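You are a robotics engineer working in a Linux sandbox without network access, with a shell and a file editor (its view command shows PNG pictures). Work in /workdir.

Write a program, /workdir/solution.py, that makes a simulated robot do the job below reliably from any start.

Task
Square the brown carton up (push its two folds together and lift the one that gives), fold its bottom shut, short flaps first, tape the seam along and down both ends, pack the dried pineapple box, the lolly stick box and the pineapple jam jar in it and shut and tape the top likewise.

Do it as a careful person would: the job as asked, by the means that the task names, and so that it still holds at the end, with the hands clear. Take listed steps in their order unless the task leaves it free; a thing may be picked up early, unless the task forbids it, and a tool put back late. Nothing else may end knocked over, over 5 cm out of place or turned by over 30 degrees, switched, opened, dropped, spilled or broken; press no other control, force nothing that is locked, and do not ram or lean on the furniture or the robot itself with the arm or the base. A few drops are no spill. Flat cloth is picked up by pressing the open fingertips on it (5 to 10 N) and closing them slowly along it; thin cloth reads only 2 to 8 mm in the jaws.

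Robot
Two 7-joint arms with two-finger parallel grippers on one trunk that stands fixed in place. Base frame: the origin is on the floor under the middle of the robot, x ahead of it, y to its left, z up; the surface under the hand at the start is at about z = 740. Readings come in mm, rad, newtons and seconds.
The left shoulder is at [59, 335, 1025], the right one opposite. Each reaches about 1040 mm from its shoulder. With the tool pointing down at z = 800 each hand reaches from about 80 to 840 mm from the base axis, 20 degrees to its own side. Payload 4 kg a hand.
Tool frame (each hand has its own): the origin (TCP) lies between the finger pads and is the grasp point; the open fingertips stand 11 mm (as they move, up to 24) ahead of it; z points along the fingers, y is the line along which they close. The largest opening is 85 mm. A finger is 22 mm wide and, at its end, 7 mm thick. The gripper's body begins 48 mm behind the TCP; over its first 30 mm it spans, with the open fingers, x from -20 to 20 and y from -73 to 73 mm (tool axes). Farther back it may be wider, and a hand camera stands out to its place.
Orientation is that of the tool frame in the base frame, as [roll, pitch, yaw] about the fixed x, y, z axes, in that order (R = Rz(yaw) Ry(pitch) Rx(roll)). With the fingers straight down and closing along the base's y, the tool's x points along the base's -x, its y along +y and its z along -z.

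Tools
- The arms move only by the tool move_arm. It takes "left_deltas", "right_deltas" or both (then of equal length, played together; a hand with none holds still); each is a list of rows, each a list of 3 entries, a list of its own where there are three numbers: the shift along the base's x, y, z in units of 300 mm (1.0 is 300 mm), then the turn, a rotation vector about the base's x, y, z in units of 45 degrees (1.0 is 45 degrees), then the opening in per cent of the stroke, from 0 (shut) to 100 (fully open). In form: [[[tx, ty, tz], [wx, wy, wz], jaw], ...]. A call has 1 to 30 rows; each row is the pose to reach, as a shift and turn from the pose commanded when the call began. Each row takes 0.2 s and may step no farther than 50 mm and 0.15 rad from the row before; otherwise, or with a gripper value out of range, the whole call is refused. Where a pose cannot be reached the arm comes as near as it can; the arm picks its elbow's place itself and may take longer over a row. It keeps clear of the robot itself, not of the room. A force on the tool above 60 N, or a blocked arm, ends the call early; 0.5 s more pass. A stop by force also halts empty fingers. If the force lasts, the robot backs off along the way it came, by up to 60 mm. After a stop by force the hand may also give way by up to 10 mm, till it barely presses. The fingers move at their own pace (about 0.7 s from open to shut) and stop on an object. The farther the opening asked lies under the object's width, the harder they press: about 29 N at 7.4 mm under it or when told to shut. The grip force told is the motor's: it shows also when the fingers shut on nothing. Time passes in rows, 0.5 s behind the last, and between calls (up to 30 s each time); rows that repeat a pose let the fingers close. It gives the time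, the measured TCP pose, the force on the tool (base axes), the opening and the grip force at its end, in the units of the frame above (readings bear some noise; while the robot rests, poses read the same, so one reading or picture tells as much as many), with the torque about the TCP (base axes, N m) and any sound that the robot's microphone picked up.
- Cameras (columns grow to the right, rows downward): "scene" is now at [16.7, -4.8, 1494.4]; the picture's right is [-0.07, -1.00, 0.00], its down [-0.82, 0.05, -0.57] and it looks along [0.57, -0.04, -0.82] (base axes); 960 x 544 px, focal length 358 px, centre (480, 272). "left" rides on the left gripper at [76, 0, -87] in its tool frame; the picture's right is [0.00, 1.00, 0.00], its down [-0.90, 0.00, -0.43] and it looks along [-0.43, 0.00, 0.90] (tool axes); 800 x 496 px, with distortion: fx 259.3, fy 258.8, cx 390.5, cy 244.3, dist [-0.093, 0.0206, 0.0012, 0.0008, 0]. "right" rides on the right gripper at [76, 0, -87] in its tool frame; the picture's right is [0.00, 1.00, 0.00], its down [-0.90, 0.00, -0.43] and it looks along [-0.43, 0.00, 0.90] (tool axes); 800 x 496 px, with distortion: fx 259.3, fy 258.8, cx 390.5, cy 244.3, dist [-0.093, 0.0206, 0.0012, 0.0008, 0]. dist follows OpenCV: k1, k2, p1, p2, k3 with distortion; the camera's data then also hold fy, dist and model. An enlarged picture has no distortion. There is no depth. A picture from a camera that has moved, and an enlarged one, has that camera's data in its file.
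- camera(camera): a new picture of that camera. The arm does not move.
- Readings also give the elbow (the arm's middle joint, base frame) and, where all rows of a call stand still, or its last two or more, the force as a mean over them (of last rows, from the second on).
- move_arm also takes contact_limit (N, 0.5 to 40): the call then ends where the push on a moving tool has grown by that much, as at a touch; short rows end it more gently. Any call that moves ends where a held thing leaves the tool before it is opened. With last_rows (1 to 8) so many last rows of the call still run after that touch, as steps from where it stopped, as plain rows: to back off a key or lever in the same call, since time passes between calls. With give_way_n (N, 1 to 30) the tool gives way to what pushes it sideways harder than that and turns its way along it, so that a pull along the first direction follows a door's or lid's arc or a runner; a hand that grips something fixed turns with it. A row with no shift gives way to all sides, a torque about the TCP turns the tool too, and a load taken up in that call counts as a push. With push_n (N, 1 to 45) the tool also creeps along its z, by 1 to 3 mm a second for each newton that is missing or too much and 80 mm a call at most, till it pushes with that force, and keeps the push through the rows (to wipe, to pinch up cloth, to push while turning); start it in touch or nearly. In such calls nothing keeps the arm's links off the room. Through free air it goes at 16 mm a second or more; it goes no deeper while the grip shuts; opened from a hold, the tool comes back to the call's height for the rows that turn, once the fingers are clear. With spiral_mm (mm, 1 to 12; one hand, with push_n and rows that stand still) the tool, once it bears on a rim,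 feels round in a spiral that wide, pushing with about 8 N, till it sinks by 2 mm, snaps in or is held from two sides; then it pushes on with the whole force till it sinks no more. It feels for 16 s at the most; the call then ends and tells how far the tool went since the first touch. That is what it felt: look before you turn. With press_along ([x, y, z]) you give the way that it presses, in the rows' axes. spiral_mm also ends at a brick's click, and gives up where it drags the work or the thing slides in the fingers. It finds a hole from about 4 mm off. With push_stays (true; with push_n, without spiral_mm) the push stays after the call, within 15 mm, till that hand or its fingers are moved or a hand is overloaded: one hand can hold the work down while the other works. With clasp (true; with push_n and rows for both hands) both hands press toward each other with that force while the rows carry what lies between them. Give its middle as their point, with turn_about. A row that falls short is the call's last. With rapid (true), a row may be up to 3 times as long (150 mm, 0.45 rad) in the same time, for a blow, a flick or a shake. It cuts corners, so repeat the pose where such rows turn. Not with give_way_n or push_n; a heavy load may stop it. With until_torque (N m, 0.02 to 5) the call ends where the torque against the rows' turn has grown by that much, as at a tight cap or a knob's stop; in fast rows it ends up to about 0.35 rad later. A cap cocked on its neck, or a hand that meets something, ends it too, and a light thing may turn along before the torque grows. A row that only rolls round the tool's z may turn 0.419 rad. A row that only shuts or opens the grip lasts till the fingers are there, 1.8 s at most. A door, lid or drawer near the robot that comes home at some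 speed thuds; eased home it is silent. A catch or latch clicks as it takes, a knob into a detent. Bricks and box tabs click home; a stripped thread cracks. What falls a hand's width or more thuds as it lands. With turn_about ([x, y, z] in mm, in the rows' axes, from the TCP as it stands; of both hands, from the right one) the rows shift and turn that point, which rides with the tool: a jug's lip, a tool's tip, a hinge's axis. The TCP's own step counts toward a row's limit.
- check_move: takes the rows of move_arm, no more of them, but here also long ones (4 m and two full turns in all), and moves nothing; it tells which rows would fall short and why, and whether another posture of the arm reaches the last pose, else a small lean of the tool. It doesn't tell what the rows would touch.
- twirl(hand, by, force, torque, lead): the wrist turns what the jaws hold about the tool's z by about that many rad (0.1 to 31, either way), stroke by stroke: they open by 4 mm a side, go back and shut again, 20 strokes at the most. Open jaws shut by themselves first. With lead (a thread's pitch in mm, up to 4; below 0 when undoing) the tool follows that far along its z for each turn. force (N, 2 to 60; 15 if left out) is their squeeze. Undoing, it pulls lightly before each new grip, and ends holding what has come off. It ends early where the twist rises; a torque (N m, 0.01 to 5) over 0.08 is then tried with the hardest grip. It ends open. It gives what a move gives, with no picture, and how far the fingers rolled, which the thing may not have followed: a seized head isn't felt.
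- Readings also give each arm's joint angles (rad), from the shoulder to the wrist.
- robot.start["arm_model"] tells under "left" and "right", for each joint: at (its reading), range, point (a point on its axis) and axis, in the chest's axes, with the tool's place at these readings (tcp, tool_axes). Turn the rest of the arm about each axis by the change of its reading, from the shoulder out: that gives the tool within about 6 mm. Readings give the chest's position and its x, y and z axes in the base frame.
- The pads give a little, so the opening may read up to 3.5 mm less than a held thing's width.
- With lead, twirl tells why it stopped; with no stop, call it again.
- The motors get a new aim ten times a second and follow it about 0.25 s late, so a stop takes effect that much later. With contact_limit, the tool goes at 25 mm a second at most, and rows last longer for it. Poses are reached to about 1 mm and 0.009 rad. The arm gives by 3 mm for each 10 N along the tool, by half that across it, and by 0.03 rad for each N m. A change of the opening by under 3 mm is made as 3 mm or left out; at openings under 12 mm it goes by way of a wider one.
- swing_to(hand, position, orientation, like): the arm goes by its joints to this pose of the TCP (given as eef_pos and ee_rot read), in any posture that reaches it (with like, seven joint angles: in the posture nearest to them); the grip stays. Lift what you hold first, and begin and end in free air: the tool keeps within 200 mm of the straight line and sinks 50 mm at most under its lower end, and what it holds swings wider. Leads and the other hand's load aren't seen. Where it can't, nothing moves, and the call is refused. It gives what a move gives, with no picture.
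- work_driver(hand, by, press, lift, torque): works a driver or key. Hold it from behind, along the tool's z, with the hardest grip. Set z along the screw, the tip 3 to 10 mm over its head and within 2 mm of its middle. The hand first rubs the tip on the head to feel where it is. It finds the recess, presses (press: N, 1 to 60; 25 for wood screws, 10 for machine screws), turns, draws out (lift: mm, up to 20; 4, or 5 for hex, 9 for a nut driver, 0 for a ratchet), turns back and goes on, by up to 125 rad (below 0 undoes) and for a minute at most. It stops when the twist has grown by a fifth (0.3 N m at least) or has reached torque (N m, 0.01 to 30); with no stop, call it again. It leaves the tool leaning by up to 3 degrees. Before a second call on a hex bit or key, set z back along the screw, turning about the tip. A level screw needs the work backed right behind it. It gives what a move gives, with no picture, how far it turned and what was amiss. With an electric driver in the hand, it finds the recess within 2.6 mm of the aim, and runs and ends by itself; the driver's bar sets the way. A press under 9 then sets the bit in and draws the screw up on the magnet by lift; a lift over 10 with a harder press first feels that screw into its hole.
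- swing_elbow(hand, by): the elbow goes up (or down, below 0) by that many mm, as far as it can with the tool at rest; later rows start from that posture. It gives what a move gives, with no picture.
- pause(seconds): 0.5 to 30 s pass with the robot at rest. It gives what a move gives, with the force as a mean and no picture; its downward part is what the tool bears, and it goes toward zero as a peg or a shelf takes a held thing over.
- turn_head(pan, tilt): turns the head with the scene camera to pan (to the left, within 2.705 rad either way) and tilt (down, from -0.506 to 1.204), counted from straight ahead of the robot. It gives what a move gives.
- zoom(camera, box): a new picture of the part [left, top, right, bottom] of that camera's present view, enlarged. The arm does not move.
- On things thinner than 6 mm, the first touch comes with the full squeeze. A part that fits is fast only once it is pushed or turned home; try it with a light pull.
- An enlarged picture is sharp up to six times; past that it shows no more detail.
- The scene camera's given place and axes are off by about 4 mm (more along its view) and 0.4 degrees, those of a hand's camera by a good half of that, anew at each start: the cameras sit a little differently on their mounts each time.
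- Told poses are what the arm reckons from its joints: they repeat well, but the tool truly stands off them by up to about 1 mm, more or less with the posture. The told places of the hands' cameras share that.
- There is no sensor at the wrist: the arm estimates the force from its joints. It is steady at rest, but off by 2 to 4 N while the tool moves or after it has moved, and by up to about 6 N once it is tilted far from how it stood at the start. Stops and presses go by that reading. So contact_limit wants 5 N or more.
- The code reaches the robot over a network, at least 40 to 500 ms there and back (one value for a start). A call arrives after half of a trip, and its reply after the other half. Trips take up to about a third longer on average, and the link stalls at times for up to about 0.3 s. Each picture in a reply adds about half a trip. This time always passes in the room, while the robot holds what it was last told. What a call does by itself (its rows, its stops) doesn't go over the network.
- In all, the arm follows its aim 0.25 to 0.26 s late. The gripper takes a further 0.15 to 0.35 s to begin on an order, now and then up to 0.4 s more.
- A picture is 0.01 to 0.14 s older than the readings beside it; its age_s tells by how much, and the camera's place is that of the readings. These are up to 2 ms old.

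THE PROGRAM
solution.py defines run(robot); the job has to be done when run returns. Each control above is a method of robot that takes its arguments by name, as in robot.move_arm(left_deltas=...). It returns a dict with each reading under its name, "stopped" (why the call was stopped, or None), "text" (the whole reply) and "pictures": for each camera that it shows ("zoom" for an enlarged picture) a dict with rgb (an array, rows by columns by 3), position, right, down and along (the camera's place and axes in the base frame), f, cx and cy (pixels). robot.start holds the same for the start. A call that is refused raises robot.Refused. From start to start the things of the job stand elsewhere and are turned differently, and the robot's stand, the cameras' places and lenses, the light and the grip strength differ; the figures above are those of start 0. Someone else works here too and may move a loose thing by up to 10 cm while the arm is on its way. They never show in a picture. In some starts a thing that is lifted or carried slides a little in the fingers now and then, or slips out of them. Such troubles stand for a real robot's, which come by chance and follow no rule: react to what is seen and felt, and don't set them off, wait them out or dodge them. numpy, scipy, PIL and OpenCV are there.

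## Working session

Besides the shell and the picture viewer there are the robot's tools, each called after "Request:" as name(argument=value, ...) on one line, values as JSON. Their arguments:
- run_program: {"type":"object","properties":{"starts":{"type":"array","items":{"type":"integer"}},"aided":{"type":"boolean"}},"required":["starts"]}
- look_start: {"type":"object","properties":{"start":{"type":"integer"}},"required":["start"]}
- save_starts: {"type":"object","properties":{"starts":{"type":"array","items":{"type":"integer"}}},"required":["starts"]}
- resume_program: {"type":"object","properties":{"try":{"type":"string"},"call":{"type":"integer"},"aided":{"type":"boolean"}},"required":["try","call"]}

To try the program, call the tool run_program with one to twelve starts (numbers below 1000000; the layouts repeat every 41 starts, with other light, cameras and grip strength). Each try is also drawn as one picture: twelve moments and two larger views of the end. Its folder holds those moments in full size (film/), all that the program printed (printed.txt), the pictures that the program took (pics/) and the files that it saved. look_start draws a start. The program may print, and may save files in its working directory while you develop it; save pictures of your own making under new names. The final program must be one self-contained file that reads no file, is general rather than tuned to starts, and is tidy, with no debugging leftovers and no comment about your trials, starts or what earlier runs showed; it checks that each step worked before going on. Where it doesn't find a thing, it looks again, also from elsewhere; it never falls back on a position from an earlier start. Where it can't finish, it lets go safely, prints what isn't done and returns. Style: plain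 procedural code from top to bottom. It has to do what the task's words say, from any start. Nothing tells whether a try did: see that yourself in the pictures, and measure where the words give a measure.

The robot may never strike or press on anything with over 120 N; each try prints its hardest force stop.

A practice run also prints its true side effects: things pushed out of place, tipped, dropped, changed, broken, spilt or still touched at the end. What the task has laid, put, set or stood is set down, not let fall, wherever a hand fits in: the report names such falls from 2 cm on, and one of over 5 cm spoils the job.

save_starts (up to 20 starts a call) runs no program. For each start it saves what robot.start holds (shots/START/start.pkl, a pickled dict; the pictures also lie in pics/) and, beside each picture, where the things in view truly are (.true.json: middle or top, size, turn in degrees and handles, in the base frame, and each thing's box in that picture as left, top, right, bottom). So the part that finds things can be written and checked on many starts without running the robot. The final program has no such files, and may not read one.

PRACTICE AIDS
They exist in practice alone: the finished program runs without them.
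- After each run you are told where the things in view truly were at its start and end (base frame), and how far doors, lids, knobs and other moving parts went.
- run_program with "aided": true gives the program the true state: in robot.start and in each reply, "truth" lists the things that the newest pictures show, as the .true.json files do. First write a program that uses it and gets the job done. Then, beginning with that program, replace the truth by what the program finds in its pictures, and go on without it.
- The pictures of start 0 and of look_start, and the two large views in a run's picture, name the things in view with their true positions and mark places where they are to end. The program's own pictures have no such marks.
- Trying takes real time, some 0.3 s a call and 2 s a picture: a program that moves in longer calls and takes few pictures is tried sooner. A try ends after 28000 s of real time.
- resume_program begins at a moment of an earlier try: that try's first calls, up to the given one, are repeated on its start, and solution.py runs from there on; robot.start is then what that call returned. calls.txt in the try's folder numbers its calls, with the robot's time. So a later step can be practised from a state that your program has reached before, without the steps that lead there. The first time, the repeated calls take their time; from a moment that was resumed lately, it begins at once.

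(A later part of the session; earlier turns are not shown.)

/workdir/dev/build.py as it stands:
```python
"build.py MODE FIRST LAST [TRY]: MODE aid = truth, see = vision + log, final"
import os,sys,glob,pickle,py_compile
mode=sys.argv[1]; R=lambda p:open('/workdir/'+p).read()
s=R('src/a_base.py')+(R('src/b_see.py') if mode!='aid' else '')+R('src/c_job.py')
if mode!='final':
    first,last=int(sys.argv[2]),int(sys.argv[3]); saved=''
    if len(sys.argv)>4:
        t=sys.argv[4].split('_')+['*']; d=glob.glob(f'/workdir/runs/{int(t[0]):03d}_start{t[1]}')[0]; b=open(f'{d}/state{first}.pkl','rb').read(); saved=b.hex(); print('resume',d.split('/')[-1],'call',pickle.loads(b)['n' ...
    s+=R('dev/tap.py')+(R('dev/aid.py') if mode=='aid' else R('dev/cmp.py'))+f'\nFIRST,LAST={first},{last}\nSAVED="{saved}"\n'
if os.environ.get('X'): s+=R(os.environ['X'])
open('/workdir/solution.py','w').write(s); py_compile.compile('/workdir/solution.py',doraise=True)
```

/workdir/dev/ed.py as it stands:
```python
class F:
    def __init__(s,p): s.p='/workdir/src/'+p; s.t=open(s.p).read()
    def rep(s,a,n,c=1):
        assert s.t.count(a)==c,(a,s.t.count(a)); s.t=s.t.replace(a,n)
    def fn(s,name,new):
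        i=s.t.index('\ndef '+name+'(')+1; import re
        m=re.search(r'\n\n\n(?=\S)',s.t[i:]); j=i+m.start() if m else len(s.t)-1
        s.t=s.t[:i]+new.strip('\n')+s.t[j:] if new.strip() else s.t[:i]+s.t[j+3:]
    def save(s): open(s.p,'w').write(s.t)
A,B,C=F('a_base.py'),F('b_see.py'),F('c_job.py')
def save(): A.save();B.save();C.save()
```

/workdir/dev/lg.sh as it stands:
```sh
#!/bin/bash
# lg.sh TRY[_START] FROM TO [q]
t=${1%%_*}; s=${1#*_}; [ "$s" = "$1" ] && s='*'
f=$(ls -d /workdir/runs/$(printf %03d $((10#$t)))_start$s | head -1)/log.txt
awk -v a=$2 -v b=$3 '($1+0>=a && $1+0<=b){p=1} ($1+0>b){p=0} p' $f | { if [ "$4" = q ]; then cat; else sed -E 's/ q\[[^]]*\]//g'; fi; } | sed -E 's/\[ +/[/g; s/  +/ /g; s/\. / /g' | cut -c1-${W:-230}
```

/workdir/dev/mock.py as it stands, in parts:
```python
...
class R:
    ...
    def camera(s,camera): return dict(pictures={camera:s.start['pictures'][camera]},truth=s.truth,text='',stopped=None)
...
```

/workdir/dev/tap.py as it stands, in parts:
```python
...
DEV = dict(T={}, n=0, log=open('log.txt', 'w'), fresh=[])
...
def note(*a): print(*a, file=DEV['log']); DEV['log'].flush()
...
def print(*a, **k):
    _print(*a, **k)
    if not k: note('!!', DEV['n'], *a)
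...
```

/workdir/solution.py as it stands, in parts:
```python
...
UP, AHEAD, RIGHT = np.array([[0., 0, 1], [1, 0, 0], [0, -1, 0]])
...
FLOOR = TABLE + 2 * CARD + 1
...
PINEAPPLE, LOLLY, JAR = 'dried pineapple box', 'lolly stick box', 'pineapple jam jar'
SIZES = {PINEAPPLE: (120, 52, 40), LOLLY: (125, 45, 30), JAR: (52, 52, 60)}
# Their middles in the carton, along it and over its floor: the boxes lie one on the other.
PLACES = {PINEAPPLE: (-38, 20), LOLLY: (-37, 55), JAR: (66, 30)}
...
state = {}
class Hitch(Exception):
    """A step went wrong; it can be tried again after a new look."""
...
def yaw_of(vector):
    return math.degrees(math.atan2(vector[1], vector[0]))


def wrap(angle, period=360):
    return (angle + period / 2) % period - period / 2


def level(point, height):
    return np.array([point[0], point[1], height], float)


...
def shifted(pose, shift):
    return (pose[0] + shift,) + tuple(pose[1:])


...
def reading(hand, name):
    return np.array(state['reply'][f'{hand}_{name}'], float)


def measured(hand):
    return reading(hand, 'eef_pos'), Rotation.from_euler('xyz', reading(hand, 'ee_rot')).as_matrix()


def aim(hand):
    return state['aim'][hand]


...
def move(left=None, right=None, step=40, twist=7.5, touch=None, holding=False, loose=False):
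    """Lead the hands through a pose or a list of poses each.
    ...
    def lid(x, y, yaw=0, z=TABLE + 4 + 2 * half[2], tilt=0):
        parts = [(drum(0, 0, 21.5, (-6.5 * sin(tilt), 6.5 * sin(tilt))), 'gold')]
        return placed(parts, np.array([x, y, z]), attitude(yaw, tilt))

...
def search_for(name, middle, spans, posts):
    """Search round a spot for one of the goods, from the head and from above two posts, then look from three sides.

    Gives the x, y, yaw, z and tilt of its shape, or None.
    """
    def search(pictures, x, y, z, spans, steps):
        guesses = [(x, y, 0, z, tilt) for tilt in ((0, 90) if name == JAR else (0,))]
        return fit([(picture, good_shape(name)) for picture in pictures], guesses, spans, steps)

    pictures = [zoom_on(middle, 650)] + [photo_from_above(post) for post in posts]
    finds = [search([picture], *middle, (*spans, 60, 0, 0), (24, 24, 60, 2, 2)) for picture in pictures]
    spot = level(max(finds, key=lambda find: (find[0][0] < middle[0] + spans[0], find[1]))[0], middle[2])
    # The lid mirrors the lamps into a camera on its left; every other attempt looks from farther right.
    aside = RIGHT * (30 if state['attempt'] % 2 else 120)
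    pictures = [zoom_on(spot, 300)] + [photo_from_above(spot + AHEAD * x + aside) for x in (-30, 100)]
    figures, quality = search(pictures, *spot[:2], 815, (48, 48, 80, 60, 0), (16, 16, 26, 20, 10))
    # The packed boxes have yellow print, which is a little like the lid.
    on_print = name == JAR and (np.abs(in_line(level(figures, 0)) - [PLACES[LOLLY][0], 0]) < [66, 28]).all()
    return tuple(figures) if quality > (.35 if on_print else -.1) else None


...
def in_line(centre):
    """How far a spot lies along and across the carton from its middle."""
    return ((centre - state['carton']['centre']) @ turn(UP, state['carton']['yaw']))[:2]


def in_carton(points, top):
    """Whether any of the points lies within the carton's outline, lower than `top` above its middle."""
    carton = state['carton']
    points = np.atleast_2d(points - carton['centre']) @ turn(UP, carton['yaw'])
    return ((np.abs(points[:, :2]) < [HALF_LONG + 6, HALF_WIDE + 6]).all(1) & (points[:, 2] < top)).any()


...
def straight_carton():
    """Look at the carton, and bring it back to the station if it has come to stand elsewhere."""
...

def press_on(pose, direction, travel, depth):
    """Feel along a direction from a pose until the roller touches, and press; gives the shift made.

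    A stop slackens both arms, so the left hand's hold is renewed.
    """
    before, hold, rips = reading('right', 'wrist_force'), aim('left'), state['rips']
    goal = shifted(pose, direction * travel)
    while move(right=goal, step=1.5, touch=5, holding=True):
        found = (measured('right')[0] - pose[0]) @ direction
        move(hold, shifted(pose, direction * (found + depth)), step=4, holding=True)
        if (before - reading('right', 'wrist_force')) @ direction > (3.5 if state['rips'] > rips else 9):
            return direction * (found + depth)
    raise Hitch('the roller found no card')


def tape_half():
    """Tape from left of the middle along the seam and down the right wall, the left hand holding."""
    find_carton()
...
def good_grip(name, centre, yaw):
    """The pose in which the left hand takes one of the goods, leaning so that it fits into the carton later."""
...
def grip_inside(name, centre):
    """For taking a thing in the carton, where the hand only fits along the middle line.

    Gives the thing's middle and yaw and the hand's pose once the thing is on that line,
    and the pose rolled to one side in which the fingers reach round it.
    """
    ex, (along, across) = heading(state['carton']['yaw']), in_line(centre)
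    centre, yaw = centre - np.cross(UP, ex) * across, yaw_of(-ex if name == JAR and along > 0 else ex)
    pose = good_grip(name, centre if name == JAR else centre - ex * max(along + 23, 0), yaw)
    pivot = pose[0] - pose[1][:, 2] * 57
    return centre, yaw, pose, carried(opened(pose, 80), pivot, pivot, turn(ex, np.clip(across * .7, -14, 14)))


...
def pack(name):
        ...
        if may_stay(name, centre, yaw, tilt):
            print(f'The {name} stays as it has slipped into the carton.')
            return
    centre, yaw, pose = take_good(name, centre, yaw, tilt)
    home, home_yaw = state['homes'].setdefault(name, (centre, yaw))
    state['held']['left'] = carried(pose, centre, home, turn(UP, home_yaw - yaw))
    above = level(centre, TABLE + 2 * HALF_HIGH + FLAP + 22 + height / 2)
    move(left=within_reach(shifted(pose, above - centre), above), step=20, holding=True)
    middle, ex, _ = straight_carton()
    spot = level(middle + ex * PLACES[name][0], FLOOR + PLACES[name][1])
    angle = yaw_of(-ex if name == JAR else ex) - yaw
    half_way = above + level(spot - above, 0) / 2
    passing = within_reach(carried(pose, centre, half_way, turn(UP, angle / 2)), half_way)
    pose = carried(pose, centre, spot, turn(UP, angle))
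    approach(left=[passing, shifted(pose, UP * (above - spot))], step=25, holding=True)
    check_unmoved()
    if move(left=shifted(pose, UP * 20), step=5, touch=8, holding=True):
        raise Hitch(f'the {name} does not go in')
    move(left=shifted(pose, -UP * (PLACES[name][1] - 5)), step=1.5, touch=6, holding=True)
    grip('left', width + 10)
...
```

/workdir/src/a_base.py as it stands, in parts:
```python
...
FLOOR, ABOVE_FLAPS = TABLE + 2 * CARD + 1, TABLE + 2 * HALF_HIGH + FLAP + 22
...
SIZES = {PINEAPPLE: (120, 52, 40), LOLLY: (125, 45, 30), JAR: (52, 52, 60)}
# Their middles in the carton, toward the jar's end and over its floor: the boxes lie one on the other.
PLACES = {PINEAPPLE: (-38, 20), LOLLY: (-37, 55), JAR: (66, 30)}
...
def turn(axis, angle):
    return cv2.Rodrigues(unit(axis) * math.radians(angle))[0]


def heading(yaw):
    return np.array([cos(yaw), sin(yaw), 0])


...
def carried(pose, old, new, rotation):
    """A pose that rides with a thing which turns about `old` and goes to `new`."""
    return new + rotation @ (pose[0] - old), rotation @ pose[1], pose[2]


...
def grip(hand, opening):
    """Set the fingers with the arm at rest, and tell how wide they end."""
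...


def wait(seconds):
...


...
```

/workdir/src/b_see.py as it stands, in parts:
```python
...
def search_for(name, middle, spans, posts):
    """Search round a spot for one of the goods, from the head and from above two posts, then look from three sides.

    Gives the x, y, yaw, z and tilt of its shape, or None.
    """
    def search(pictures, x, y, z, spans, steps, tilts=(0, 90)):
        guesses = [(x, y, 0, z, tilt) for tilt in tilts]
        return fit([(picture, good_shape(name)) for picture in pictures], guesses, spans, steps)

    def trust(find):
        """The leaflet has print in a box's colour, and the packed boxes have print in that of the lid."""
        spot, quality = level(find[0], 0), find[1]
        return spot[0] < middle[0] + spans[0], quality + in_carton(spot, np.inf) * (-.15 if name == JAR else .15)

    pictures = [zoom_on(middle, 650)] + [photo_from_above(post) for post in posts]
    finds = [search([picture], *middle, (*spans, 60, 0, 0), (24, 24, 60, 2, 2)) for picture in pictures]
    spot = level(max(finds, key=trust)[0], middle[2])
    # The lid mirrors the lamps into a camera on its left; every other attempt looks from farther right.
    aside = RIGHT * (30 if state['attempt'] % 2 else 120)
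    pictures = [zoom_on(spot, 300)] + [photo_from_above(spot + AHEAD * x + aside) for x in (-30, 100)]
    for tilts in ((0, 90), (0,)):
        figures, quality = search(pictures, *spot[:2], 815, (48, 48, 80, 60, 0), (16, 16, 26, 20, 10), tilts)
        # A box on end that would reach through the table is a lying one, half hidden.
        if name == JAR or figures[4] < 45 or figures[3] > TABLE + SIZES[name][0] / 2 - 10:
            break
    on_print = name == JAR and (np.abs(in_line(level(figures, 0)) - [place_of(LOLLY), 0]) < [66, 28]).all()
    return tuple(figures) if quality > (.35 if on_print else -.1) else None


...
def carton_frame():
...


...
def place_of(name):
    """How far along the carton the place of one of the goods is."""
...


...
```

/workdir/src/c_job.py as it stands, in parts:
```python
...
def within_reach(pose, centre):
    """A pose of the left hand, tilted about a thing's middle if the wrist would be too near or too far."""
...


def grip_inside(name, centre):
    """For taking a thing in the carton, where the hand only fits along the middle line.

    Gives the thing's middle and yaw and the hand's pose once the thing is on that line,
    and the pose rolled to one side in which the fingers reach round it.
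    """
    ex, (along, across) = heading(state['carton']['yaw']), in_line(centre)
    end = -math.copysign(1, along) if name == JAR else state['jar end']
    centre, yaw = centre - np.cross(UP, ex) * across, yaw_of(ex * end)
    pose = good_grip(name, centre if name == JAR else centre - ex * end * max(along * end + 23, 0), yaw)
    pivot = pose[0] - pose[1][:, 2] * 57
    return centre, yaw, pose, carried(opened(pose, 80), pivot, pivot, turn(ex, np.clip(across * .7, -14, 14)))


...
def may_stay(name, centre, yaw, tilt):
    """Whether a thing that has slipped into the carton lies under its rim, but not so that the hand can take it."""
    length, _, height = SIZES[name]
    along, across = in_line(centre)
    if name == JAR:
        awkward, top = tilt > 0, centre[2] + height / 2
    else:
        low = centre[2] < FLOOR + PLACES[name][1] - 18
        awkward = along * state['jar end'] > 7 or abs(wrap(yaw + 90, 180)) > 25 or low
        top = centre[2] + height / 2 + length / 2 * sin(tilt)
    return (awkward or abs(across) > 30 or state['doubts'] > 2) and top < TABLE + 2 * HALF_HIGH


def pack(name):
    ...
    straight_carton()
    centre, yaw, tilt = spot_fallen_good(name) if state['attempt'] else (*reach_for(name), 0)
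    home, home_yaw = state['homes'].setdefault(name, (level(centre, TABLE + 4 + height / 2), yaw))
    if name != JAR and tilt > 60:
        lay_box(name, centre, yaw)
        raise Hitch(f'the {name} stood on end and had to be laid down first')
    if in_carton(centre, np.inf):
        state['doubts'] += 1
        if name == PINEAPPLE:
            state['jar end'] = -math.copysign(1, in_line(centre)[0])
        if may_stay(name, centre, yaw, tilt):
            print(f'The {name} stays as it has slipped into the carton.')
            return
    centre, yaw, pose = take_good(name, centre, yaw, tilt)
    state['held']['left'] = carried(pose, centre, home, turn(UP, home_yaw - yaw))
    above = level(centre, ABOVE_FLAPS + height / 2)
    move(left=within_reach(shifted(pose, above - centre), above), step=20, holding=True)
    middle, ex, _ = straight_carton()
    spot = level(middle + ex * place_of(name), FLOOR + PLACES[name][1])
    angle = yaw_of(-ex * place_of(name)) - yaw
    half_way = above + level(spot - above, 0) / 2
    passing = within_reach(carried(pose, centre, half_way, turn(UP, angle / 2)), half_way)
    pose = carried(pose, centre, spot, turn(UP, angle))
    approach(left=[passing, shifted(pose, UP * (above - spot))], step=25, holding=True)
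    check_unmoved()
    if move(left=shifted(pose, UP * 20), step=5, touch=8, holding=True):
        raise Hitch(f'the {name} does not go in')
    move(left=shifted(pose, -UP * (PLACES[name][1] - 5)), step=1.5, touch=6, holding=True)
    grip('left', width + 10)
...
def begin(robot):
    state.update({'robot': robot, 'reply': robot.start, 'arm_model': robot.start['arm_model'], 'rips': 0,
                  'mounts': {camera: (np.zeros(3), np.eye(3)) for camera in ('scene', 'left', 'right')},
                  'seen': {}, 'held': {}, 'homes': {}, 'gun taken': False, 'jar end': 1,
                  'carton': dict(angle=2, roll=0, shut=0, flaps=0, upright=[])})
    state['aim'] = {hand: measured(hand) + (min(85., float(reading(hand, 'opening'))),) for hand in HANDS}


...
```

```bash
cd /workdir && python3 - <<'E'
import re,glob
rows=[]
for f in sorted(glob.glob('runs/0[78]*/log.txt')):
    L=open(f).read().split('\n'); k=0
    while k<len(L):
        if 'press_on' in L[k] and 'press_on' not in L[k-1]:
            j=k
            while 'press_on' in L[j]: j+=1
            def r(l):
                m=re.search(r'\|r \[\s*([-\d.]+)\s+([-\d.]+)\s+([-\d.]+)\s*\] F\[\s*([-\d.]+)\s+([-\d.]+)\s+([-\d.]+)\s*\]',l); return [float(x) for x in m.groups()] if m else None
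            a,b=r(L[k-1]),r(L[min(j-1,k+1)] if j-k>10 else L[j-1])
            if a and b:
                top=a[2]>1050
                rows.append((f.split('/')[1],'top' if top else 'wall',(j-k),(a[2]-b[2]) if top else b[1]-a[1],(b[5]-a[5]) if top else a[4]-b[4],'rip' in L[k-1],any('rip' in l for l in L[k:j])))
            k=j
        else: k+=1
import numpy as np
for kind in ('top','wall'):
    R=[x for x in rows if x[1]==kind]; print(kind,len(R),'travel',np.percentile([x[3] for x in R],[0,2,10,50,90,100]),'force',np.percentile([x[4] for x in R],[0,2,10,50,90,100]),'rip before',sum(x[5] for x in R),'rip in',sum(x[6] for x in R),'calls',np.bincount([min(x[2],11) for x in R]))
    for x in R:
        if x[2]>4 or not x[6] or x[3]<5 or (kind=='top' and x[5]): print('  ',x)
E
W=230 dev/lg.sh 082_492 104 120;  grep -v press_on runs/082_start492/log.txt | awk '$1+0>1255 && $1+0<1265' | sed -E 's/ q\[[^]]*\]//g; s/\[ +/[/g; s/  +/ /g' | cut -c1-200
```

```text
top 82 travel [ 0.    5.24  8.   12.   14.   16.  ] force [ 4.  6.  8.  9. 11. 14.] rip before 1 rip in 82 calls [ 0  0 80  0  1  0  0  0  0  0  0  1]
   ('076_start474', 'top', 2, 4.0, 9.0, False, True)
   ('082_start492', 'top', 1138, 0.0, 4.0, True, True)
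wall 78 travel [ 0.    8.62 11.   16.   19.3  24.  ] force [0.   4.54 6.   7.   8.   9.  ] rip before 1 rip in 78 calls [ 0  0 74  0  3  0  0  0  0  0  0  1]
   ('082_start492', 'wall', 517, 0.0, 0.0, True, True)
104 t285 move_ slide_gun:902 G[449 -599 769] y0 t0 C[433 -200.5 869 ] y-88 t90 p88 |r [346 -617 787] F[0 0 0] o22.1/40
105 t286 move_ hang_gun:985 G[449 -599 769] y0 t0 C[433 -200.5 869 ] y-88 t90 p88 |r [346 -617 787] F[2 0 -1] o22.1/12
106 t293 move_ hang_gun:990 G[546 -601 941] y-2 t72 C[433 -200.5 869 ] y-88 t90 p88 |r [514 -617 1061] F[2 0 -5] o22.1/13
107 t297 move_ hang_gun:992 G[563 -600 945] y-2 t69 C[433 -200.5 869 ] y-88 t90 p88 |r [513 -616 1060] F[0 2 -4] o22.1/13
108 t298 move_ hang_gun:993 G[564 -601 945] y-3 t69 C[433 -200.5 869 ] y-88 t90 p88 |r [514 -616 1060] F[0 1 -4] o22.1/39
109 FIT hang_gun measure_hang [102.9 -124 -8 ] q0.91 err[0.6 1.4 -3.3]
110 t300 move_ hang_gun:1001 G[564 -601 945] y-2 t69 C[433 -200.5 869 ] y-88 t90 p88 |r [514 -617 1060] F[1 2 -5] o22.1/12
111 t302 move_ hang_gun:992 G[568 -600 947] y-2 t68 C[433 -200.5 869 ] y-88 t90 p88 |r [514 -616 1060] F[2 1 -5] o22.1/13
112 t304 move_ hang_gun:993 G[568 -600 947] y-1 t68 C[433 -200.5 869 ] y-88 t90 p88 |r [514 -616 1060] F[1 1 -5] o22.1/39
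113 FIT hang_gun measure_hang [112.4 -123.3 -11 ] q0.89 err[-0.3 1.1 -1.8]
114 FIT tape_half find_carton [433.8 -198 -87.9] q0.95 err[0.8 2.5 0.1]
115 t310 move_ hold_carton:829 C[433 -200.5 869 ] y-88 t90 p88 bb52 fb52 lb89 rb89 |l [431 -109 1004] F[1 2 -2] o85.3/0
116 FIT hold_carton check_unmoved [433.8 -198 -87.9] q0.89 err[0.8 2.5 0.1]
117 t314 move_ hold_carton:831 C[433 -200.5 869 ] y-88 t90 p88 bb90 fb90 lb90 rb90 |l [431 -111 932] F[1 3 20] o87.1/6
118 t316 move_ tape_half:1333 C[433 -200.5 869 ] y-88 t90 p88 bb90 fb90 lb90 rb90 |r [436 -556 1232] F[0 1 -4] o22.1/39
119 FIT tape_half measure_hang [112.7 -121.6 -11.3] q0.80 err[0.3 3.5 -3 ]
120 t321 move_ tape_half:1336 C[433 -200.5 869 ] y-88 t90 p88 bb90 fb90 lb90 rb90 |r [422 -196 1210] F[2 -1 1] o22.1/39 heard: rip
1259 t2212 move_ tape_half:1338 C[431. -206.5 869. ] y-89 t90 p90 bb90 fb90 lb90 rb90 |r [426 -314 1212] F[2 3 4] o22.1/38 heard: rip, rip, rip
1260 t2218 move_ tape_half:1341 C[431. -206.5 869. ] y-89 t90 p90 bb90 fb90 lb90 rb90 |r [436 -608 952] F[2 -6 -3] o22.4/40 heard: rip
```

```bash
cd /workdir && cat > /tmp/e3.py <<'E'
exec(open('/workdir/dev/ed.py').read())
B.rep("[place_of(LOLLY), 0]","[PLACES[LOLLY][0], 0]")
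B.fn('place_of','')
B.rep("""    on_print = name == JAR""","""    # The lolly stick box's print passes for a poorly seen lid.
    on_print = name == JAR""")
C.rep("""    end = -math.copysign(1, along) if name == JAR else state['jar end']
    centre, yaw = centre - np.cross(UP, ex) * across, yaw_of(ex * end)
    pose = good_grip(name, centre if name == JAR else centre - ex * end * max(along * end + 23, 0), yaw)
""","""    centre, yaw = centre - np.cross(UP, ex) * across, yaw_of(-ex if name == JAR and along > 0 else ex)
    pose = good_grip(name, centre if name == JAR else centre - ex * max(along + 23, 0), yaw)
""")
C.rep("""        awkward = along * state['jar end'] > 7 or abs(wrap(yaw + 90, 180)) > 25 or low
""","""        awkward = low or abs(wrap(yaw + 90, 180)) > 25 or (name == LOLLY and along > 7)
""")
C.rep("""        if name == PINEAPPLE:
            state['jar end'] = -math.copysign(1, in_line(centre)[0])
""","")
C.rep("""    spot = level(middle + ex * place_of(name), FLOOR + PLACES[name][1])
    angle = yaw_of(-ex * place_of(name)) - yaw
""","""    spot = level(middle + ex * PLACES[name][0], FLOOR + PLACES[name][1])
    angle = yaw_of(-ex if name == JAR else ex) - yaw
""")
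C.rep("""    middle, ex, _ = straight_carton()
    spot = level(middle + ex * PLACES""","""    if name != JAR and in_carton(centre, np.inf) and in_line(centre)[0] > 7:
        raise Hitch(f'the {name} is held by its wrong end and has to be taken anew')
    middle, ex, _ = straight_carton()
    spot = level(middle + ex * PLACES""")
C.rep(""" 'jar end': 1,""","")
A.rep("toward the jar's end and over its floor","along it and over its floor")
C.fn('press_on','''
def press_on(pose, direction, travel, depth):
    """Feel along a direction from a pose until the roller touches, and press; gives the shift made.

    A touch counts if the push lasts, or if it comes again at the same spot.
    A stop slackens both arms, so the left hand's hold is renewed.
    """
    before, hold, rips = reading('right', 'wrist_force'), aim('left'), state['rips']
    goal, found = shifted(pose, direction * travel), -np.inf
    while found < travel and move(right=goal, step=1.5, touch=5, holding=True):
        last, found = found, (measured('right')[0] - pose[0]) @ direction
        move(hold, shifted(pose, direction * (found + depth)), step=4, holding=True)
        push = (before - reading('right', 'wrist_force')) @ direction
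        if push > (3.5 if state['rips'] > rips else 9) or found < last + depth / 2:
            return direction * (found + depth)
    raise Hitch('the roller found no card')
''')
save()
E
python3 /tmp/e3.py && python3 dev/build.py final && python3 dev/lint.py && grep -n "while " solution.py | grep -v '"""\|#' ; diff final_v3.py solution.py | grep -c '^[<>]'; cp solution.py final_v4.py
echo; for f in 076_start474:top ; do :; done; python3 - <<'E'
import re,glob
# the tapings that needed a second touch: how far apart were the two stops?
for f in sorted(glob.glob('/workdir/runs/0[5678]*/log.txt')):
    L=open(f).read().split('\n')
    for k in range(1,len(L)-4):
        if 'press_on' not in L[k-1] and all('press_on' in l for l in L[k:k+3]) and '082_start492' not in f:
            p=[[float(x) for x in re.search(r'\|r \[\s*([-\d.]+)\s+([-\d.]+)\s+([-\d.]+)',l).groups()] for l in (L[k],L[k+2])]
            print(f.split('/')[3],round(max(p[0][2]-p[1][2],p[1][1]-p[0][1])),end='; ')
E
```

```text
lines 1630 long []
unused top ['run']
keys Counter({'carton': 27, 'held': 11, 'seen': 11, 'picture': 11, 'robot': 9, 'park': 8, 'reply': 7, 'station': 7, 'doubts': 5, 'mounts': 5, 'attempt': 5, 'aim': 4, 'gun home': 4, 'rips': 3, 'view': 2, 'homes': 2, 'arm_model': 1, 'gun taken': 1})
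[]
187:    while all(rows.values()):
1308:    while found < travel and move(right=goal, step=1.5, touch=5, holding=True):
93

051_start2 1; 051_start36 5; 053_start105 1; 063_start126 5; 063_start132 5; 071_start321 10; 077_start482 0; 078_start338 4; 082_start485 1; 
```

Request:
run_program(starts=[600])

```text
start 600: the program ran to its end; ended at 1313 s after 503 calls; force stops 0; side effects: none; picture: runs/083_start600/film.png
truly, at the start (base frame, mm): brown carton middle [471.0, -138.0, 742.0], turned -127.0 degrees; dried pineapple box middle [418.0, 132.0, 764.0], turned 105.0 degrees; brown carton inside top [437.0, -113.0, 823.0], turned -127.0 degrees; lolly stick box middle [500.0, 155.0, 759.0], turned 105.0 degrees; pineapple jam jar middle [341.0, 111.0, 774.0], turned 105.0 degrees; brown carton back wall middle [375.0, -266.0, 751.0], turned to 178.0 degrees (shut 90.0, open 0.0); brown carton left wall middle [489.0, -114.0, 748.0], turned to 2.0 degrees (shut 90.0, open 0.0); teal goods tray middle [423.0, 134.0, 745.0], turned 105.0 degrees; brown carton back bottom flap middle [304.0, -213.0, 751.0], turned to 0.0 degrees (shut 90.0, open 0.0); brown carton left bottom flap middle [420.0, -63.0, 748.0], turned to 0.0 degrees (shut 90.0, open 0.0); brown carton front bottom flap middle [399.0, -85.0, 742.0], turned to 0.0 degrees (shut 90.0, open 0.0); brown carton left top flap middle [557.0, -164.0, 748.0], turned to 0.0 degrees (shut 90.0, open 0.0); brown carton back top flap middle [447.0, -319.0, 751.0], turned to 0.0 degrees (shut 90.0, open 0.0); brown carton front top flap middle [542.0, -191.0, 742.0], turned to 0.0 degrees (shut 90.0, open 0.0)
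truly, at the end (base frame, mm): brown carton middle [511.0, -200.0, 790.0], turned -90.0 degrees; lolly stick box middle [426.0, -243.0, 802.0], turned -90.0 degrees; pineapple jam jar middle [426.0, -137.0, 777.0], turned -51.0 degrees; brown carton right top flap middle [428.0, -274.0, 834.0], turned to 90.0 degrees (shut 90.0, open 0.0); brown carton right wall middle [429.0, -315.0, 790.0], turned to 87.6 degrees (shut 90.0, open 0.0); brown carton back top flap middle [388.0, -206.0, 838.0], turned to 90.3 degrees (shut 90.0, open 0.0); brown carton front top flap middle [471.0, -200.0, 838.0], turned to 90.3 degrees (shut 90.0, open 0.0); red tape gun middle [486.0, -638.0, 769.0], turned 10.0 degrees; brown carton back wall middle [348.0, -206.0, 790.0], turned to 92.4 degrees (shut 90.0, open 0.0); brown carton left top flap middle [432.0, -132.0, 834.0], turned to 90.0 degrees (shut 90.0, open 0.0)
truly, parts that move: brown carton back wall turns from 90 (shut) to 0 (open) degrees: 178 at the start, 49.5 to 178 on the way, 92.4 at the end; brown carton left wall turns from 90 (shut) to 0 (open) degrees: 2 at the start, 2 to 130.5 on the way, 87.6 at the end; brown carton back bottom flap turns from 90 (shut) to 0 (open) degrees: 0 at the start, -1.3 to 90.3 on the way, 90 at the end; brown carton left bottom flap turns from 90 (shut) to 0 (open) degrees: 0 at the start, 0 to 94.1 on the way, 89.7 at the end; brown carton front bottom flap turns from 90 (shut) to 0 (open) degrees: 0 at the start, -0.9 to 90.4 on the way, 90 at the end; brown carton left top flap turns from 90 (shut) to 0 (open) degrees: 0 at the start, 0 to 94.4 on the way, 90 at the end; brown carton back top flap turns from 90 (shut) to 0 (open) degrees: 0 at the start, -1.2 to 90.3 on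 the way, 90.3 at the end; brown carton front top flap turns from 90 (shut) to 0 (open) degrees: 0 at the start, -2.1 to 90.4 on the way, 90.3 at the end
While trying to tape the bottom to one end: stopped in row 12 (right hand): the held thing left the tool
The carton is packed and taped.
```

```bash
cd /workdir && cat > dev/xm.py <<'E'

# ---- practise: the roller stands out farther than measured; the pineapple box falls into the carton's right end
TODO = dict(left=[], hangs=0)
def goods_status(): return ' '.join(f"{n[:3]}{np.array(DEV['T'][n]['centre']).astype(int)}y{DEV['T'][n]['yaw']:.0f}t{DEV['T'][n]['tilt']}" for n in SIZES if n in DEV['T'])
def measure_hang(_f=measure_hang):
    r = _f()
    if aim('right')[0][2] > 1120 and 'left' not in state['held'] and state['carton']['shut'] == 1 and not state['attempt']:
        TODO['hangs'] += 1; o, R = state['held']['right']; state['held']['right'] = o + [(13, 17)[TODO['hangs'] % 2], 0, 0], R; note(DEV['n'], 'SLID')
    return r
def take_good(name, centre, yaw, tilt, _f=take_good):
    if name != PINEAPPLE or not TODO['left']: return _f(name, centre, yaw, tilt)
    along, across = TODO['left'].pop(0)
    pose = _f(name, centre - heading(yaw) * 70, yaw, tilt)[2]
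    state['held']['left'] = pose
    above = level(centre, ABOVE_FLAPS + 20)
    move(left=within_reach(shifted(pose, above - centre), above), step=20)
    middle, ex, ey = carton_frame(); spot = level(middle + ex * along + ey * across, above[2]); angle = -90 - yaw
    move(left=[carried(pose, centre, (above + spot) / 2, turn(UP, angle / 2)), carried(pose, centre, spot, turn(UP, angle))], step=20)
    move(left=shifted(aim('left'), -UP * 120), step=8, touch=8)
    grip('left', 66); wait(1); del state['held']['left']; move(left=shifted(aim('left'), UP * 130), loose=True); state['robot'].camera(camera='left'); note(DEV['n'], 'DROP', along, across, goods_status(), middle)
    raise Hitch('dropped on purpose')
_carry = carry_out
def carry_out(task, step, *a):
    if step is pack and a[0] == PINEAPPLE: TODO['left'] = [[(44, 0)], [(22, 10)]][int(state['robot'].start['left_eef_pos'][0] * 10) % 2]
    r = _carry(task, step, *a)
    if step is pack: note('PACKED' if r else 'FAILED', a[0], goods_status())
    return r
def spot_fallen_good(name, _f=spot_fallen_good):
    r = _f(name); note(DEV['n'], 'SPOT', r[0], round(r[1]), round(r[2]), 'true', *[x for x in goods_status().replace('[ ', '[').split(name[:3])[1:]][:1]); return r
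E
X=dev/xm.py python3 dev/build.py see 0 12
```

```text
(no output)
```

Request:
run_program(starts=[509,338,469], aided=true)

```text
start 509: the program ran to its end; ended at 938 s after 357 calls; force stops 0; side effects: none; picture: runs/084_start509/film.png
truly, at the start (base frame, mm): brown carton middle [389.0, -179.0, 742.0], turned -87.0 degrees; dried pineapple box middle [337.0, 103.0, 764.0], turned -7.0 degrees; brown carton inside top [347.0, -181.0, 823.0], turned -87.0 degrees; lolly stick box middle [326.0, 18.0, 759.0], turned -7.0 degrees; pineapple jam jar middle [348.0, 182.0, 774.0], turned -7.0 degrees; teal goods tray middle [337.0, 98.0, 745.0], turned -7.0 degrees; brown carton back top flap middle [486.0, -334.0, 751.0], turned to 0.0 degrees (shut 90.0, open 0.0); brown carton back wall middle [397.0, -339.0, 751.0], turned to 178.0 degrees (shut 90.0, open 0.0); brown carton front top flap middle [478.0, -175.0, 742.0], turned to 0.0 degrees (shut 90.0, open 0.0); brown carton left top flap middle [473.0, -145.0, 748.0], turned to 0.0 degrees (shut 90.0, open 0.0); brown carton left wall middle [388.0, -149.0, 748.0], turned to 2.0 degrees (shut 90.0, open 0.0); brown carton back bottom flap middle [308.0, -343.0, 751.0], turned to 0.0 degrees (shut 90.0, open 0.0); carton leaflet middle [759.0, -279.0, 873.0], turned -94.0 degrees; brown carton front bottom flap middle [301.0, -183.0, 742.0], turned to 0.0 degrees (shut 90.0, open 0.0); brown carton left bottom flap middle [303.0, -153.0, 748.0], turned to 0.0 degrees (shut 90.0, open 0.0); red tape gun middle [442.0, -532.0, 769.0], turned 8.0 degrees
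truly, at the end (base frame, mm): brown carton middle [344.0, -223.0, 790.0], turned 91.0 degrees; dried pineapple box middle [426.0, -181.0, 767.0], turned -87.0 degrees; brown carton inside top [425.0, -222.0, 748.0], turned 91.0 degrees; lolly stick box middle [427.0, -184.0, 802.0], turned -88.0 degrees; pineapple jam jar middle [429.0, -290.0, 777.0], turned 15.0 degrees; brown carton left top flap middle [427.0, -332.0, 875.0], turned to -0.0 degrees (shut 90.0, open 0.0); brown carton back top flap middle [508.0, -217.0, 879.0], turned to -0.8 degrees (shut 90.0, open 0.0); brown carton front top flap middle [344.0, -223.0, 879.0], turned to 1.2 degrees (shut 90.0, open 0.0); brown carton left wall middle [427.0, -332.0, 790.0], turned to 88.2 degrees (shut 90.0, open 0.0); red tape gun middle [455.0, -620.0, 769.0], turned 0.0 degrees; brown carton left bottom flap middle [425.0, -291.0, 746.0], turned to 89.9 degrees (shut 90.0, open 0.0); brown carton back wall middle [507.0, -217.0, 790.0], turned to 91.8 degrees (shut 90.0, open 0.0); brown carton right top flap middle [424.0, -108.0, 875.0], turned to 0.0 degrees (shut 90.0, open 0.0); brown carton front bottom flap middle [384.0, -223.0, 742.0], turned to 90.2 degrees (shut 90.0, open 0.0); brown carton back bottom flap middle [467.0, -217.0, 742.0], turned to 90.2 degrees (shut 90.0, open 0.0)
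truly, parts that move: brown carton back top flap turns from 90 (shut) to 0 (open) degrees: 0 at the start, -1.4 to 2.4 on the way, -0.8 at the end; brown carton back wall turns from 90 (shut) to 0 (open) degrees: 178 at the start, 49.6 to 178 on the way, 91.8 at the end; brown carton front top flap turns from 90 (shut) to 0 (open) degrees: 0 at the start, -1.2 to 2.4 on the way, 1.2 at the end; brown carton left top flap turns from 90 (shut) to 0 (open) degrees: 0 at the start, 0 to 0 on the way, -0 at the end; brown carton left wall turns from 90 (shut) to 0 (open) degrees: 2 at the start, 2 to 130.4 on the way, 88.2 at the end; brown carton back bottom flap turns from 90 (shut) to 0 (open) degrees: 0 at the start, 0 to 90.3 on the way, 90.2 at the end; brown carton front bottom flap turns from 90 (shut) to 0 (open) degrees: 0 at the start, 0 to 90.4 on the way, 90.2 at the end; brown carton left bottom flap turns from 90 (shut) to 0 (open) degrees: 0 at the start, 0 to 93.8 on the way, 89.9 at the end
While trying to pack the dried pineapple box: dropped on purpose
While trying to pack the dried pineapple box: the dried pineapple box is held by its wrong end and has to be taken anew
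== end 357 937.7 C[ 425.5 -220.   790. ] y91 t90 p88 bb90 fb90 lb90 rb90

start 338: the program ran to its end; ended at 816 s after 344 calls; force stops 0; side effects: none; picture: runs/084_start338/film.png
truly, at the start (base frame, mm): brown carton middle [450.0, -170.0, 742.0], turned -69.0 degrees; dried pineapple box middle [418.0, 131.0, 764.0], turned -46.0 degrees; brown carton inside top [410.0, -185.0, 823.0], turned -69.0 degrees; lolly stick box middle [357.0, 72.0, 759.0], turned -46.0 degrees; pineapple jam jar middle [475.0, 187.0, 774.0], turned -46.0 degrees; teal goods tray middle [414.0, 128.0, 745.0], turned -46.0 degrees; brown carton back bottom flap middle [424.0, -351.0, 751.0], turned to 0.0 degrees (shut 90.0, open 0.0); brown carton back wall middle [507.0, -319.0, 751.0], turned to 178.0 degrees (shut 90.0, open 0.0); brown carton back top flap middle [590.0, -288.0, 751.0], turned to -0.1 degrees (shut 90.0, open 0.0); brown carton front bottom flap middle [367.0, -202.0, 742.0], turned to -0.0 degrees (shut 90.0, open 0.0); brown carton left bottom flap middle [360.0, -173.0, 748.0], turned to 0.0 degrees (shut 90.0, open 0.0); brown carton left wall middle [439.0, -142.0, 748.0], turned to 2.0 degrees (shut 90.0, open 0.0); brown carton front top flap middle [533.0, -138.0, 742.0], turned to -0.0 degrees (shut 90.0, open 0.0); brown carton left top flap middle [518.0, -112.0, 748.0], turned to 0.0 degrees (shut 90.0, open 0.0); carton leaflet middle [759.0, -313.0, 873.0], turned -89.0 degrees; red tape gun middle [406.0, -589.0, 769.0], turned 10.0 degrees
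truly, at the end (base frame, mm): brown carton middle [345.0, -213.0, 790.0], turned 88.0 degrees; dried pineapple box middle [431.0, -174.0, 767.0], turned -90.0 degrees; brown carton inside top [427.0, -215.0, 748.0], turned 88.0 degrees; lolly stick box middle [431.0, -176.0, 802.0], turned -90.0 degrees; pineapple jam jar middle [431.0, -280.0, 777.0], turned -43.0 degrees; brown carton left top flap middle [424.0, -324.0, 875.0], turned to -0.0 degrees (shut 90.0, open 0.0); brown carton back top flap middle [509.0, -212.0, 879.0], turned to -0.2 degrees (shut 90.0, open 0.0); brown carton left wall middle [424.0, -324.0, 790.0], turned to 87.8 degrees (shut 90.0, open 0.0); brown carton front top flap middle [346.0, -213.0, 879.0], turned to 0.9 degrees (shut 90.0, open 0.0); red tape gun middle [449.0, -614.0, 769.0], turned 0.0 degrees; brown carton left bottom flap middle [423.0, -283.0, 746.0], turned to 89.9 degrees (shut 90.0, open 0.0); brown carton back wall middle [509.0, -212.0, 790.0], turned to 92.2 degrees (shut 90.0, open 0.0); brown carton right top flap middle [430.0, -101.0, 875.0], turned to 0.0 degrees (shut 90.0, open 0.0); brown carton back bottom flap middle [468.0, -211.0, 742.0], turned to 90.2 degrees (shut 90.0, open 0.0); brown carton front bottom flap middle [386.0, -214.0, 742.0], turned to 90.2 degrees (shut 90.0, open 0.0); carton leaflet middle [759.0, -313.0, 873.0], turned -89.0 degrees
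truly, parts that move: brown carton back bottom flap turns from 90 (shut) to 0 (open) degrees: 0 at the start, -1.5 to 90.3 on the way, 90.2 at the end; brown carton back wall turns from 90 (shut) to 0 (open) degrees: 178 at the start, 49.4 to 178 on the way, 92.2 at the end; brown carton back top flap turns from 90 (shut) to 0 (open) degrees: -0.1 at the start, -1.3 to 2.9 on the way, -0.2 at the end; brown carton front bottom flap turns from 90 (shut) to 0 (open) degrees: -0 at the start, -1.4 to 90.4 on the way, 90.2 at the end; brown carton left bottom flap turns from 90 (shut) to 0 (open) degrees: 0 at the start, 0 to 94.1 on the way, 89.9 at the end; brown carton left wall turns from 90 (shut) to 0 (open) degrees: 2 at the start, 2 to 130.6 on the way, 87.8 at the end; brown carton front top flap turns from 90 (shut) to 0 (open) degrees: -0 at the start, -2 to 1.3 on the way, 0.9 at the end; brown carton left top flap turns from 90 (shut) to 0 (open) degrees: 0 at the start, 0 to 0 on the way, -0 at the end
While trying to pack the dried pineapple box: dropped on purpose
While trying to pack the dried pineapple box: the dried pineapple box is held by its wrong end and has to be taken anew
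== end 344 816.1 C[ 427.  -212.5  790. ] y88 t90 p88 bb90 fb90 lb90 rb90

start 469: the program ran to its end; ended at 866 s after 354 calls; force stops 0; side effects: none; picture: runs/084_start469/film.png
truly, at the start (base frame, mm): brown carton middle [427.0, -37.0, 742.0], turned -80.0 degrees; dried pineapple box middle [418.0, 262.0, 764.0], turned 159.0 degrees; brown carton inside top [386.0, -44.0, 823.0], turned -80.0 degrees; lolly stick box middle [447.0, 342.0, 759.0], turned 159.0 degrees; pineapple jam jar middle [390.0, 187.0, 774.0], turned 159.0 degrees; teal goods tray middle [419.0, 267.0, 745.0], turned 159.0 degrees; brown carton left wall middle [422.0, -7.0, 748.0], turned to 2.0 degrees (shut 90.0, open 0.0); brown carton back wall middle [455.0, -194.0, 751.0], turned to 178.0 degrees (shut 90.0, open 0.0); brown carton left top flap middle [506.0, 8.0, 748.0], turned to 0.0 degrees (shut 90.0, open 0.0); brown carton front top flap middle [515.0, -21.0, 742.0], turned to 0.0 degrees (shut 90.0, open 0.0); brown carton back top flap middle [542.0, -179.0, 751.0], turned to 0.0 degrees (shut 90.0, open 0.0); brown carton left bottom flap middle [339.0, -22.0, 748.0], turned to 0.0 degrees (shut 90.0, open 0.0); brown carton front bottom flap middle [340.0, -52.0, 742.0], turned to 0.0 degrees (shut 90.0, open 0.0); brown carton back bottom flap middle [367.0, -209.0, 751.0], turned to 0.0 degrees (shut 90.0, open 0.0); carton leaflet middle [765.0, -138.0, 873.0], turned -90.0 degrees
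truly, at the end (base frame, mm): brown carton middle [350.0, -201.0, 790.0], turned 90.0 degrees; dried pineapple box middle [435.0, -167.0, 767.0], turned 90.0 degrees; lolly stick box middle [435.0, -167.0, 802.0], turned 89.0 degrees; pineapple jam jar middle [437.0, -280.0, 777.0], turned 175.0 degrees; brown carton left top flap middle [432.0, -312.0, 875.0], turned to -0.0 degrees (shut 90.0, open 0.0); brown carton left wall middle [432.0, -312.0, 790.0], turned to 89.8 degrees (shut 90.0, open 0.0); brown carton back top flap middle [513.0, -200.0, 879.0], turned to 0.3 degrees (shut 90.0, open 0.0); brown carton front top flap middle [351.0, -201.0, 879.0], turned to 1.0 degrees (shut 90.0, open 0.0); red tape gun middle [449.0, -599.0, 769.0], turned 0.0 degrees; brown carton left bottom flap middle [432.0, -272.0, 746.0], turned to 89.9 degrees (shut 90.0, open 0.0); teal goods tray middle [420.0, 267.0, 745.0], turned 160.0 degrees; brown carton back wall middle [514.0, -200.0, 790.0], turned to 90.2 degrees (shut 90.0, open 0.0); brown carton right top flap middle [432.0, -89.0, 875.0], turned to 0.0 degrees (shut 90.0, open 0.0); brown carton back bottom flap middle [473.0, -200.0, 742.0], turned to 90.2 degrees (shut 90.0, open 0.0); brown carton front bottom flap middle [390.0, -201.0, 742.0], turned to 90.2 degrees (shut 90.0, open 0.0)
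truly, parts that move: brown carton left wall turns from 90 (shut) to 0 (open) degrees: 2 at the start, 2 to 130.5 on the way, 89.8 at the end; brown carton back wall turns from 90 (shut) to 0 (open) degrees: 178 at the start, 49.5 to 178 on the way, 90.2 at the end; brown carton left top flap turns from 90 (shut) to 0 (open) degrees: 0 at the start, 0 to 0 on the way, -0 at the end; brown carton front top flap turns from 90 (shut) to 0 (open) degrees: 0 at the start, -1.4 to 2 on the way, 1 at the end; brown carton back top flap turns from 90 (shut) to 0 (open) degrees: 0 at the start, -1 to 2.2 on the way, 0.3 at the end; brown carton left bottom flap turns from 90 (shut) to 0 (open) degrees: 0 at the start, 0 to 94 on the way, 89.9 at the end; brown carton front bottom flap turns from 90 (shut) to 0 (open) degrees: 0 at the start, 0 to 90.5 on the way, 90.2 at the end; brown carton back bottom flap turns from 90 (shut) to 0 (open) degrees: 0 at the start, 0 to 90.3 on the way, 90.2 at the end
While trying to pack the dried pineapple box: dropped on purpose
While trying to pack the dried pineapple box: the dried pineapple box is held by its wrong end and has to be taken anew
== end 354 865.5 C[ 432.  -200.5  790. ] y90 t90 p90 bb90 fb90 lb90 rb90
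```

```bash
cd /workdir && cp final_v4.py solution.py; for s in 509 338 469; do echo "== $s"; grep "DROP\|SPOT\|SLID" runs/084_start$s/log.txt | sed -E 's/\[ +/[/g; s/  +/ /g' | cut -c1-90 | tr '\n' ';'; echo; awk '/press_on/{k++; l=$0; next} k{match(l,/\|r [^o]*/); print "   press_on calls",k,substr(l,RSTART,RLENGTH); k=0}' runs/084_start$s/log.txt; done; cat dev/tapes.py; python3 dev/tapes.py '084_*'
```

```text
== 509
120 SLID;190 SLID;256 DROP 22 10 dri[441 -237 767]y-96t0 lol[326 18 759]y-7t0 pin[348 182 774]y-7t0 [429.1 -;274 SPOT [441.6 -236.4 774.6] -97 4 true [441 -237 767]y-96t0 lol[326 18 759]y-7t0 pin[348;299 SPOT [339.7 103.8 760. ] -14 6 true [339 100 764]y-12t0 lol[326 18 759]y-7t0 pin[348 1;
   press_on calls 4 |r [424 -211 1200] F[0 -2 6] 
   press_on calls 2 |r [426 -608 953] F[3 -11 -2] 
   press_on calls 4 |r [420 -215 1199] F[2 -2 4] 
   press_on calls 2 |r [412 -612 953] F[1 -10 -2] 
== 338
114 SLID;180 SLID;244 DROP 22 10 dri[440 -229 767]y-95t0 lol[357 72 759]y-46t0 pin[475 187 774]y-46t0 [432. ;262 SPOT [441.6 -228.5 773.1] -95 4 true [440 -229 767]y-95t0 lol[357 72 759]y-46t0 pin[47;287 SPOT [421.4 128.6 763.5] -47 1 true [419 129 764]y-46t0 lol[357 72 759]y-46t0 pin[475 ;
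   press_on calls 4 |r [422 -209 1200] F[3 2 4] 
   press_on calls 2 |r [422 -607 952] F[-2 -7 -3] 
   press_on calls 2 |r [425 -213 1200] F[0 2 4] 
   press_on calls 2 |r [416 -608 953] F[0 -8 -2] 
== 469
115 SLID;183 SLID;250 DROP 22 10 dri[446 -223 767]y92t0 lol[447 342 759]y159t0 pin[390 187 774]y159t0 [433.2;269 SPOT [447.3 -222.4 781.4] -84 8 true [446 -223 767]y92t0 lol[447 342 759]y159t0 pin[39;295 SPOT [416.9 262.6 770.3] -24 1 true [417 262 764]y159t0 lol[447 342 759]y159t0 pin[390;
   press_on calls 4 |r [424 -206 1200] F[2 -2 7] 
   press_on calls 4 |r [427 -601 953] F[6 -8 2] 
   press_on calls 2 |r [425 -201 1201] F[3 -3 4] 
   press_on calls 2 |r [431 -594 954] F[5 -9 1] 
"sheet of the right hand's views after each taping + last film frame"
import sys,glob,json,re
import numpy as np
from PIL import Image,ImageDraw
runs=sorted(glob.glob('/workdir/runs/'+sys.argv[1])); W,H=256,130
M=Image.new('RGB',(W*5,H*len(runs)))
for r,d in enumerate(runs):
    ps=[]
    for j in sorted(glob.glob(d+'/pics/*_right.json'),key=lambda p:int(re.search(r'(\d+)_right',p).group(1)))[1:]:
        c=json.load(open(j)); p=c['position']; a=c['along']
        if (1034<p[2]<1046 or 1113<p[2]<1125) and abs(a[0]+.43)<.03 and abs(a[1])<.03 and p[1]<-380 and p[1]>-530 and 430<p[0]<490: ps.append(j[:-4]+'png')
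    print(d[-8:],len(ps),end='; ')
    for k,p in enumerate(ps[-4:]): M.paste(Image.open(p).convert('RGB').crop((10,60,330,240)).resize((W,H),Image.LANCZOS),(k*W,r*H))
    f=Image.open(sorted(glob.glob(d+'/film/*'))[-1]).convert('RGB'); w,h=f.size
    M.paste(f.crop((int(w*.25),int(h*.3),int(w*.8),int(h*.78))).resize((W,H),Image.LANCZOS),(4*W,r*H))
    ImageDraw.Draw(M).text((2,r*H+2),d[-3:],fill=(255,0,255))
M.save('/tmp/m.png')
start338 2; start469 2; start509 2; 
```

View /tmp/m.png

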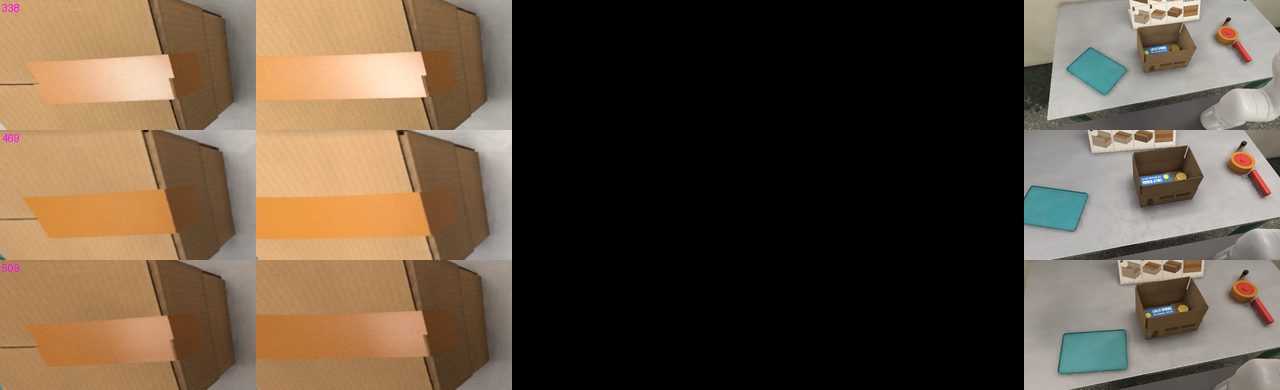

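```bash
cd /workdir && python3 dev/build.py final && cmp solution.py final_v4.py && echo "solution = final_v4" && rm -rf src_ctx13 && cp -r src src_ctx13
```

```text
solution = final_v4
```

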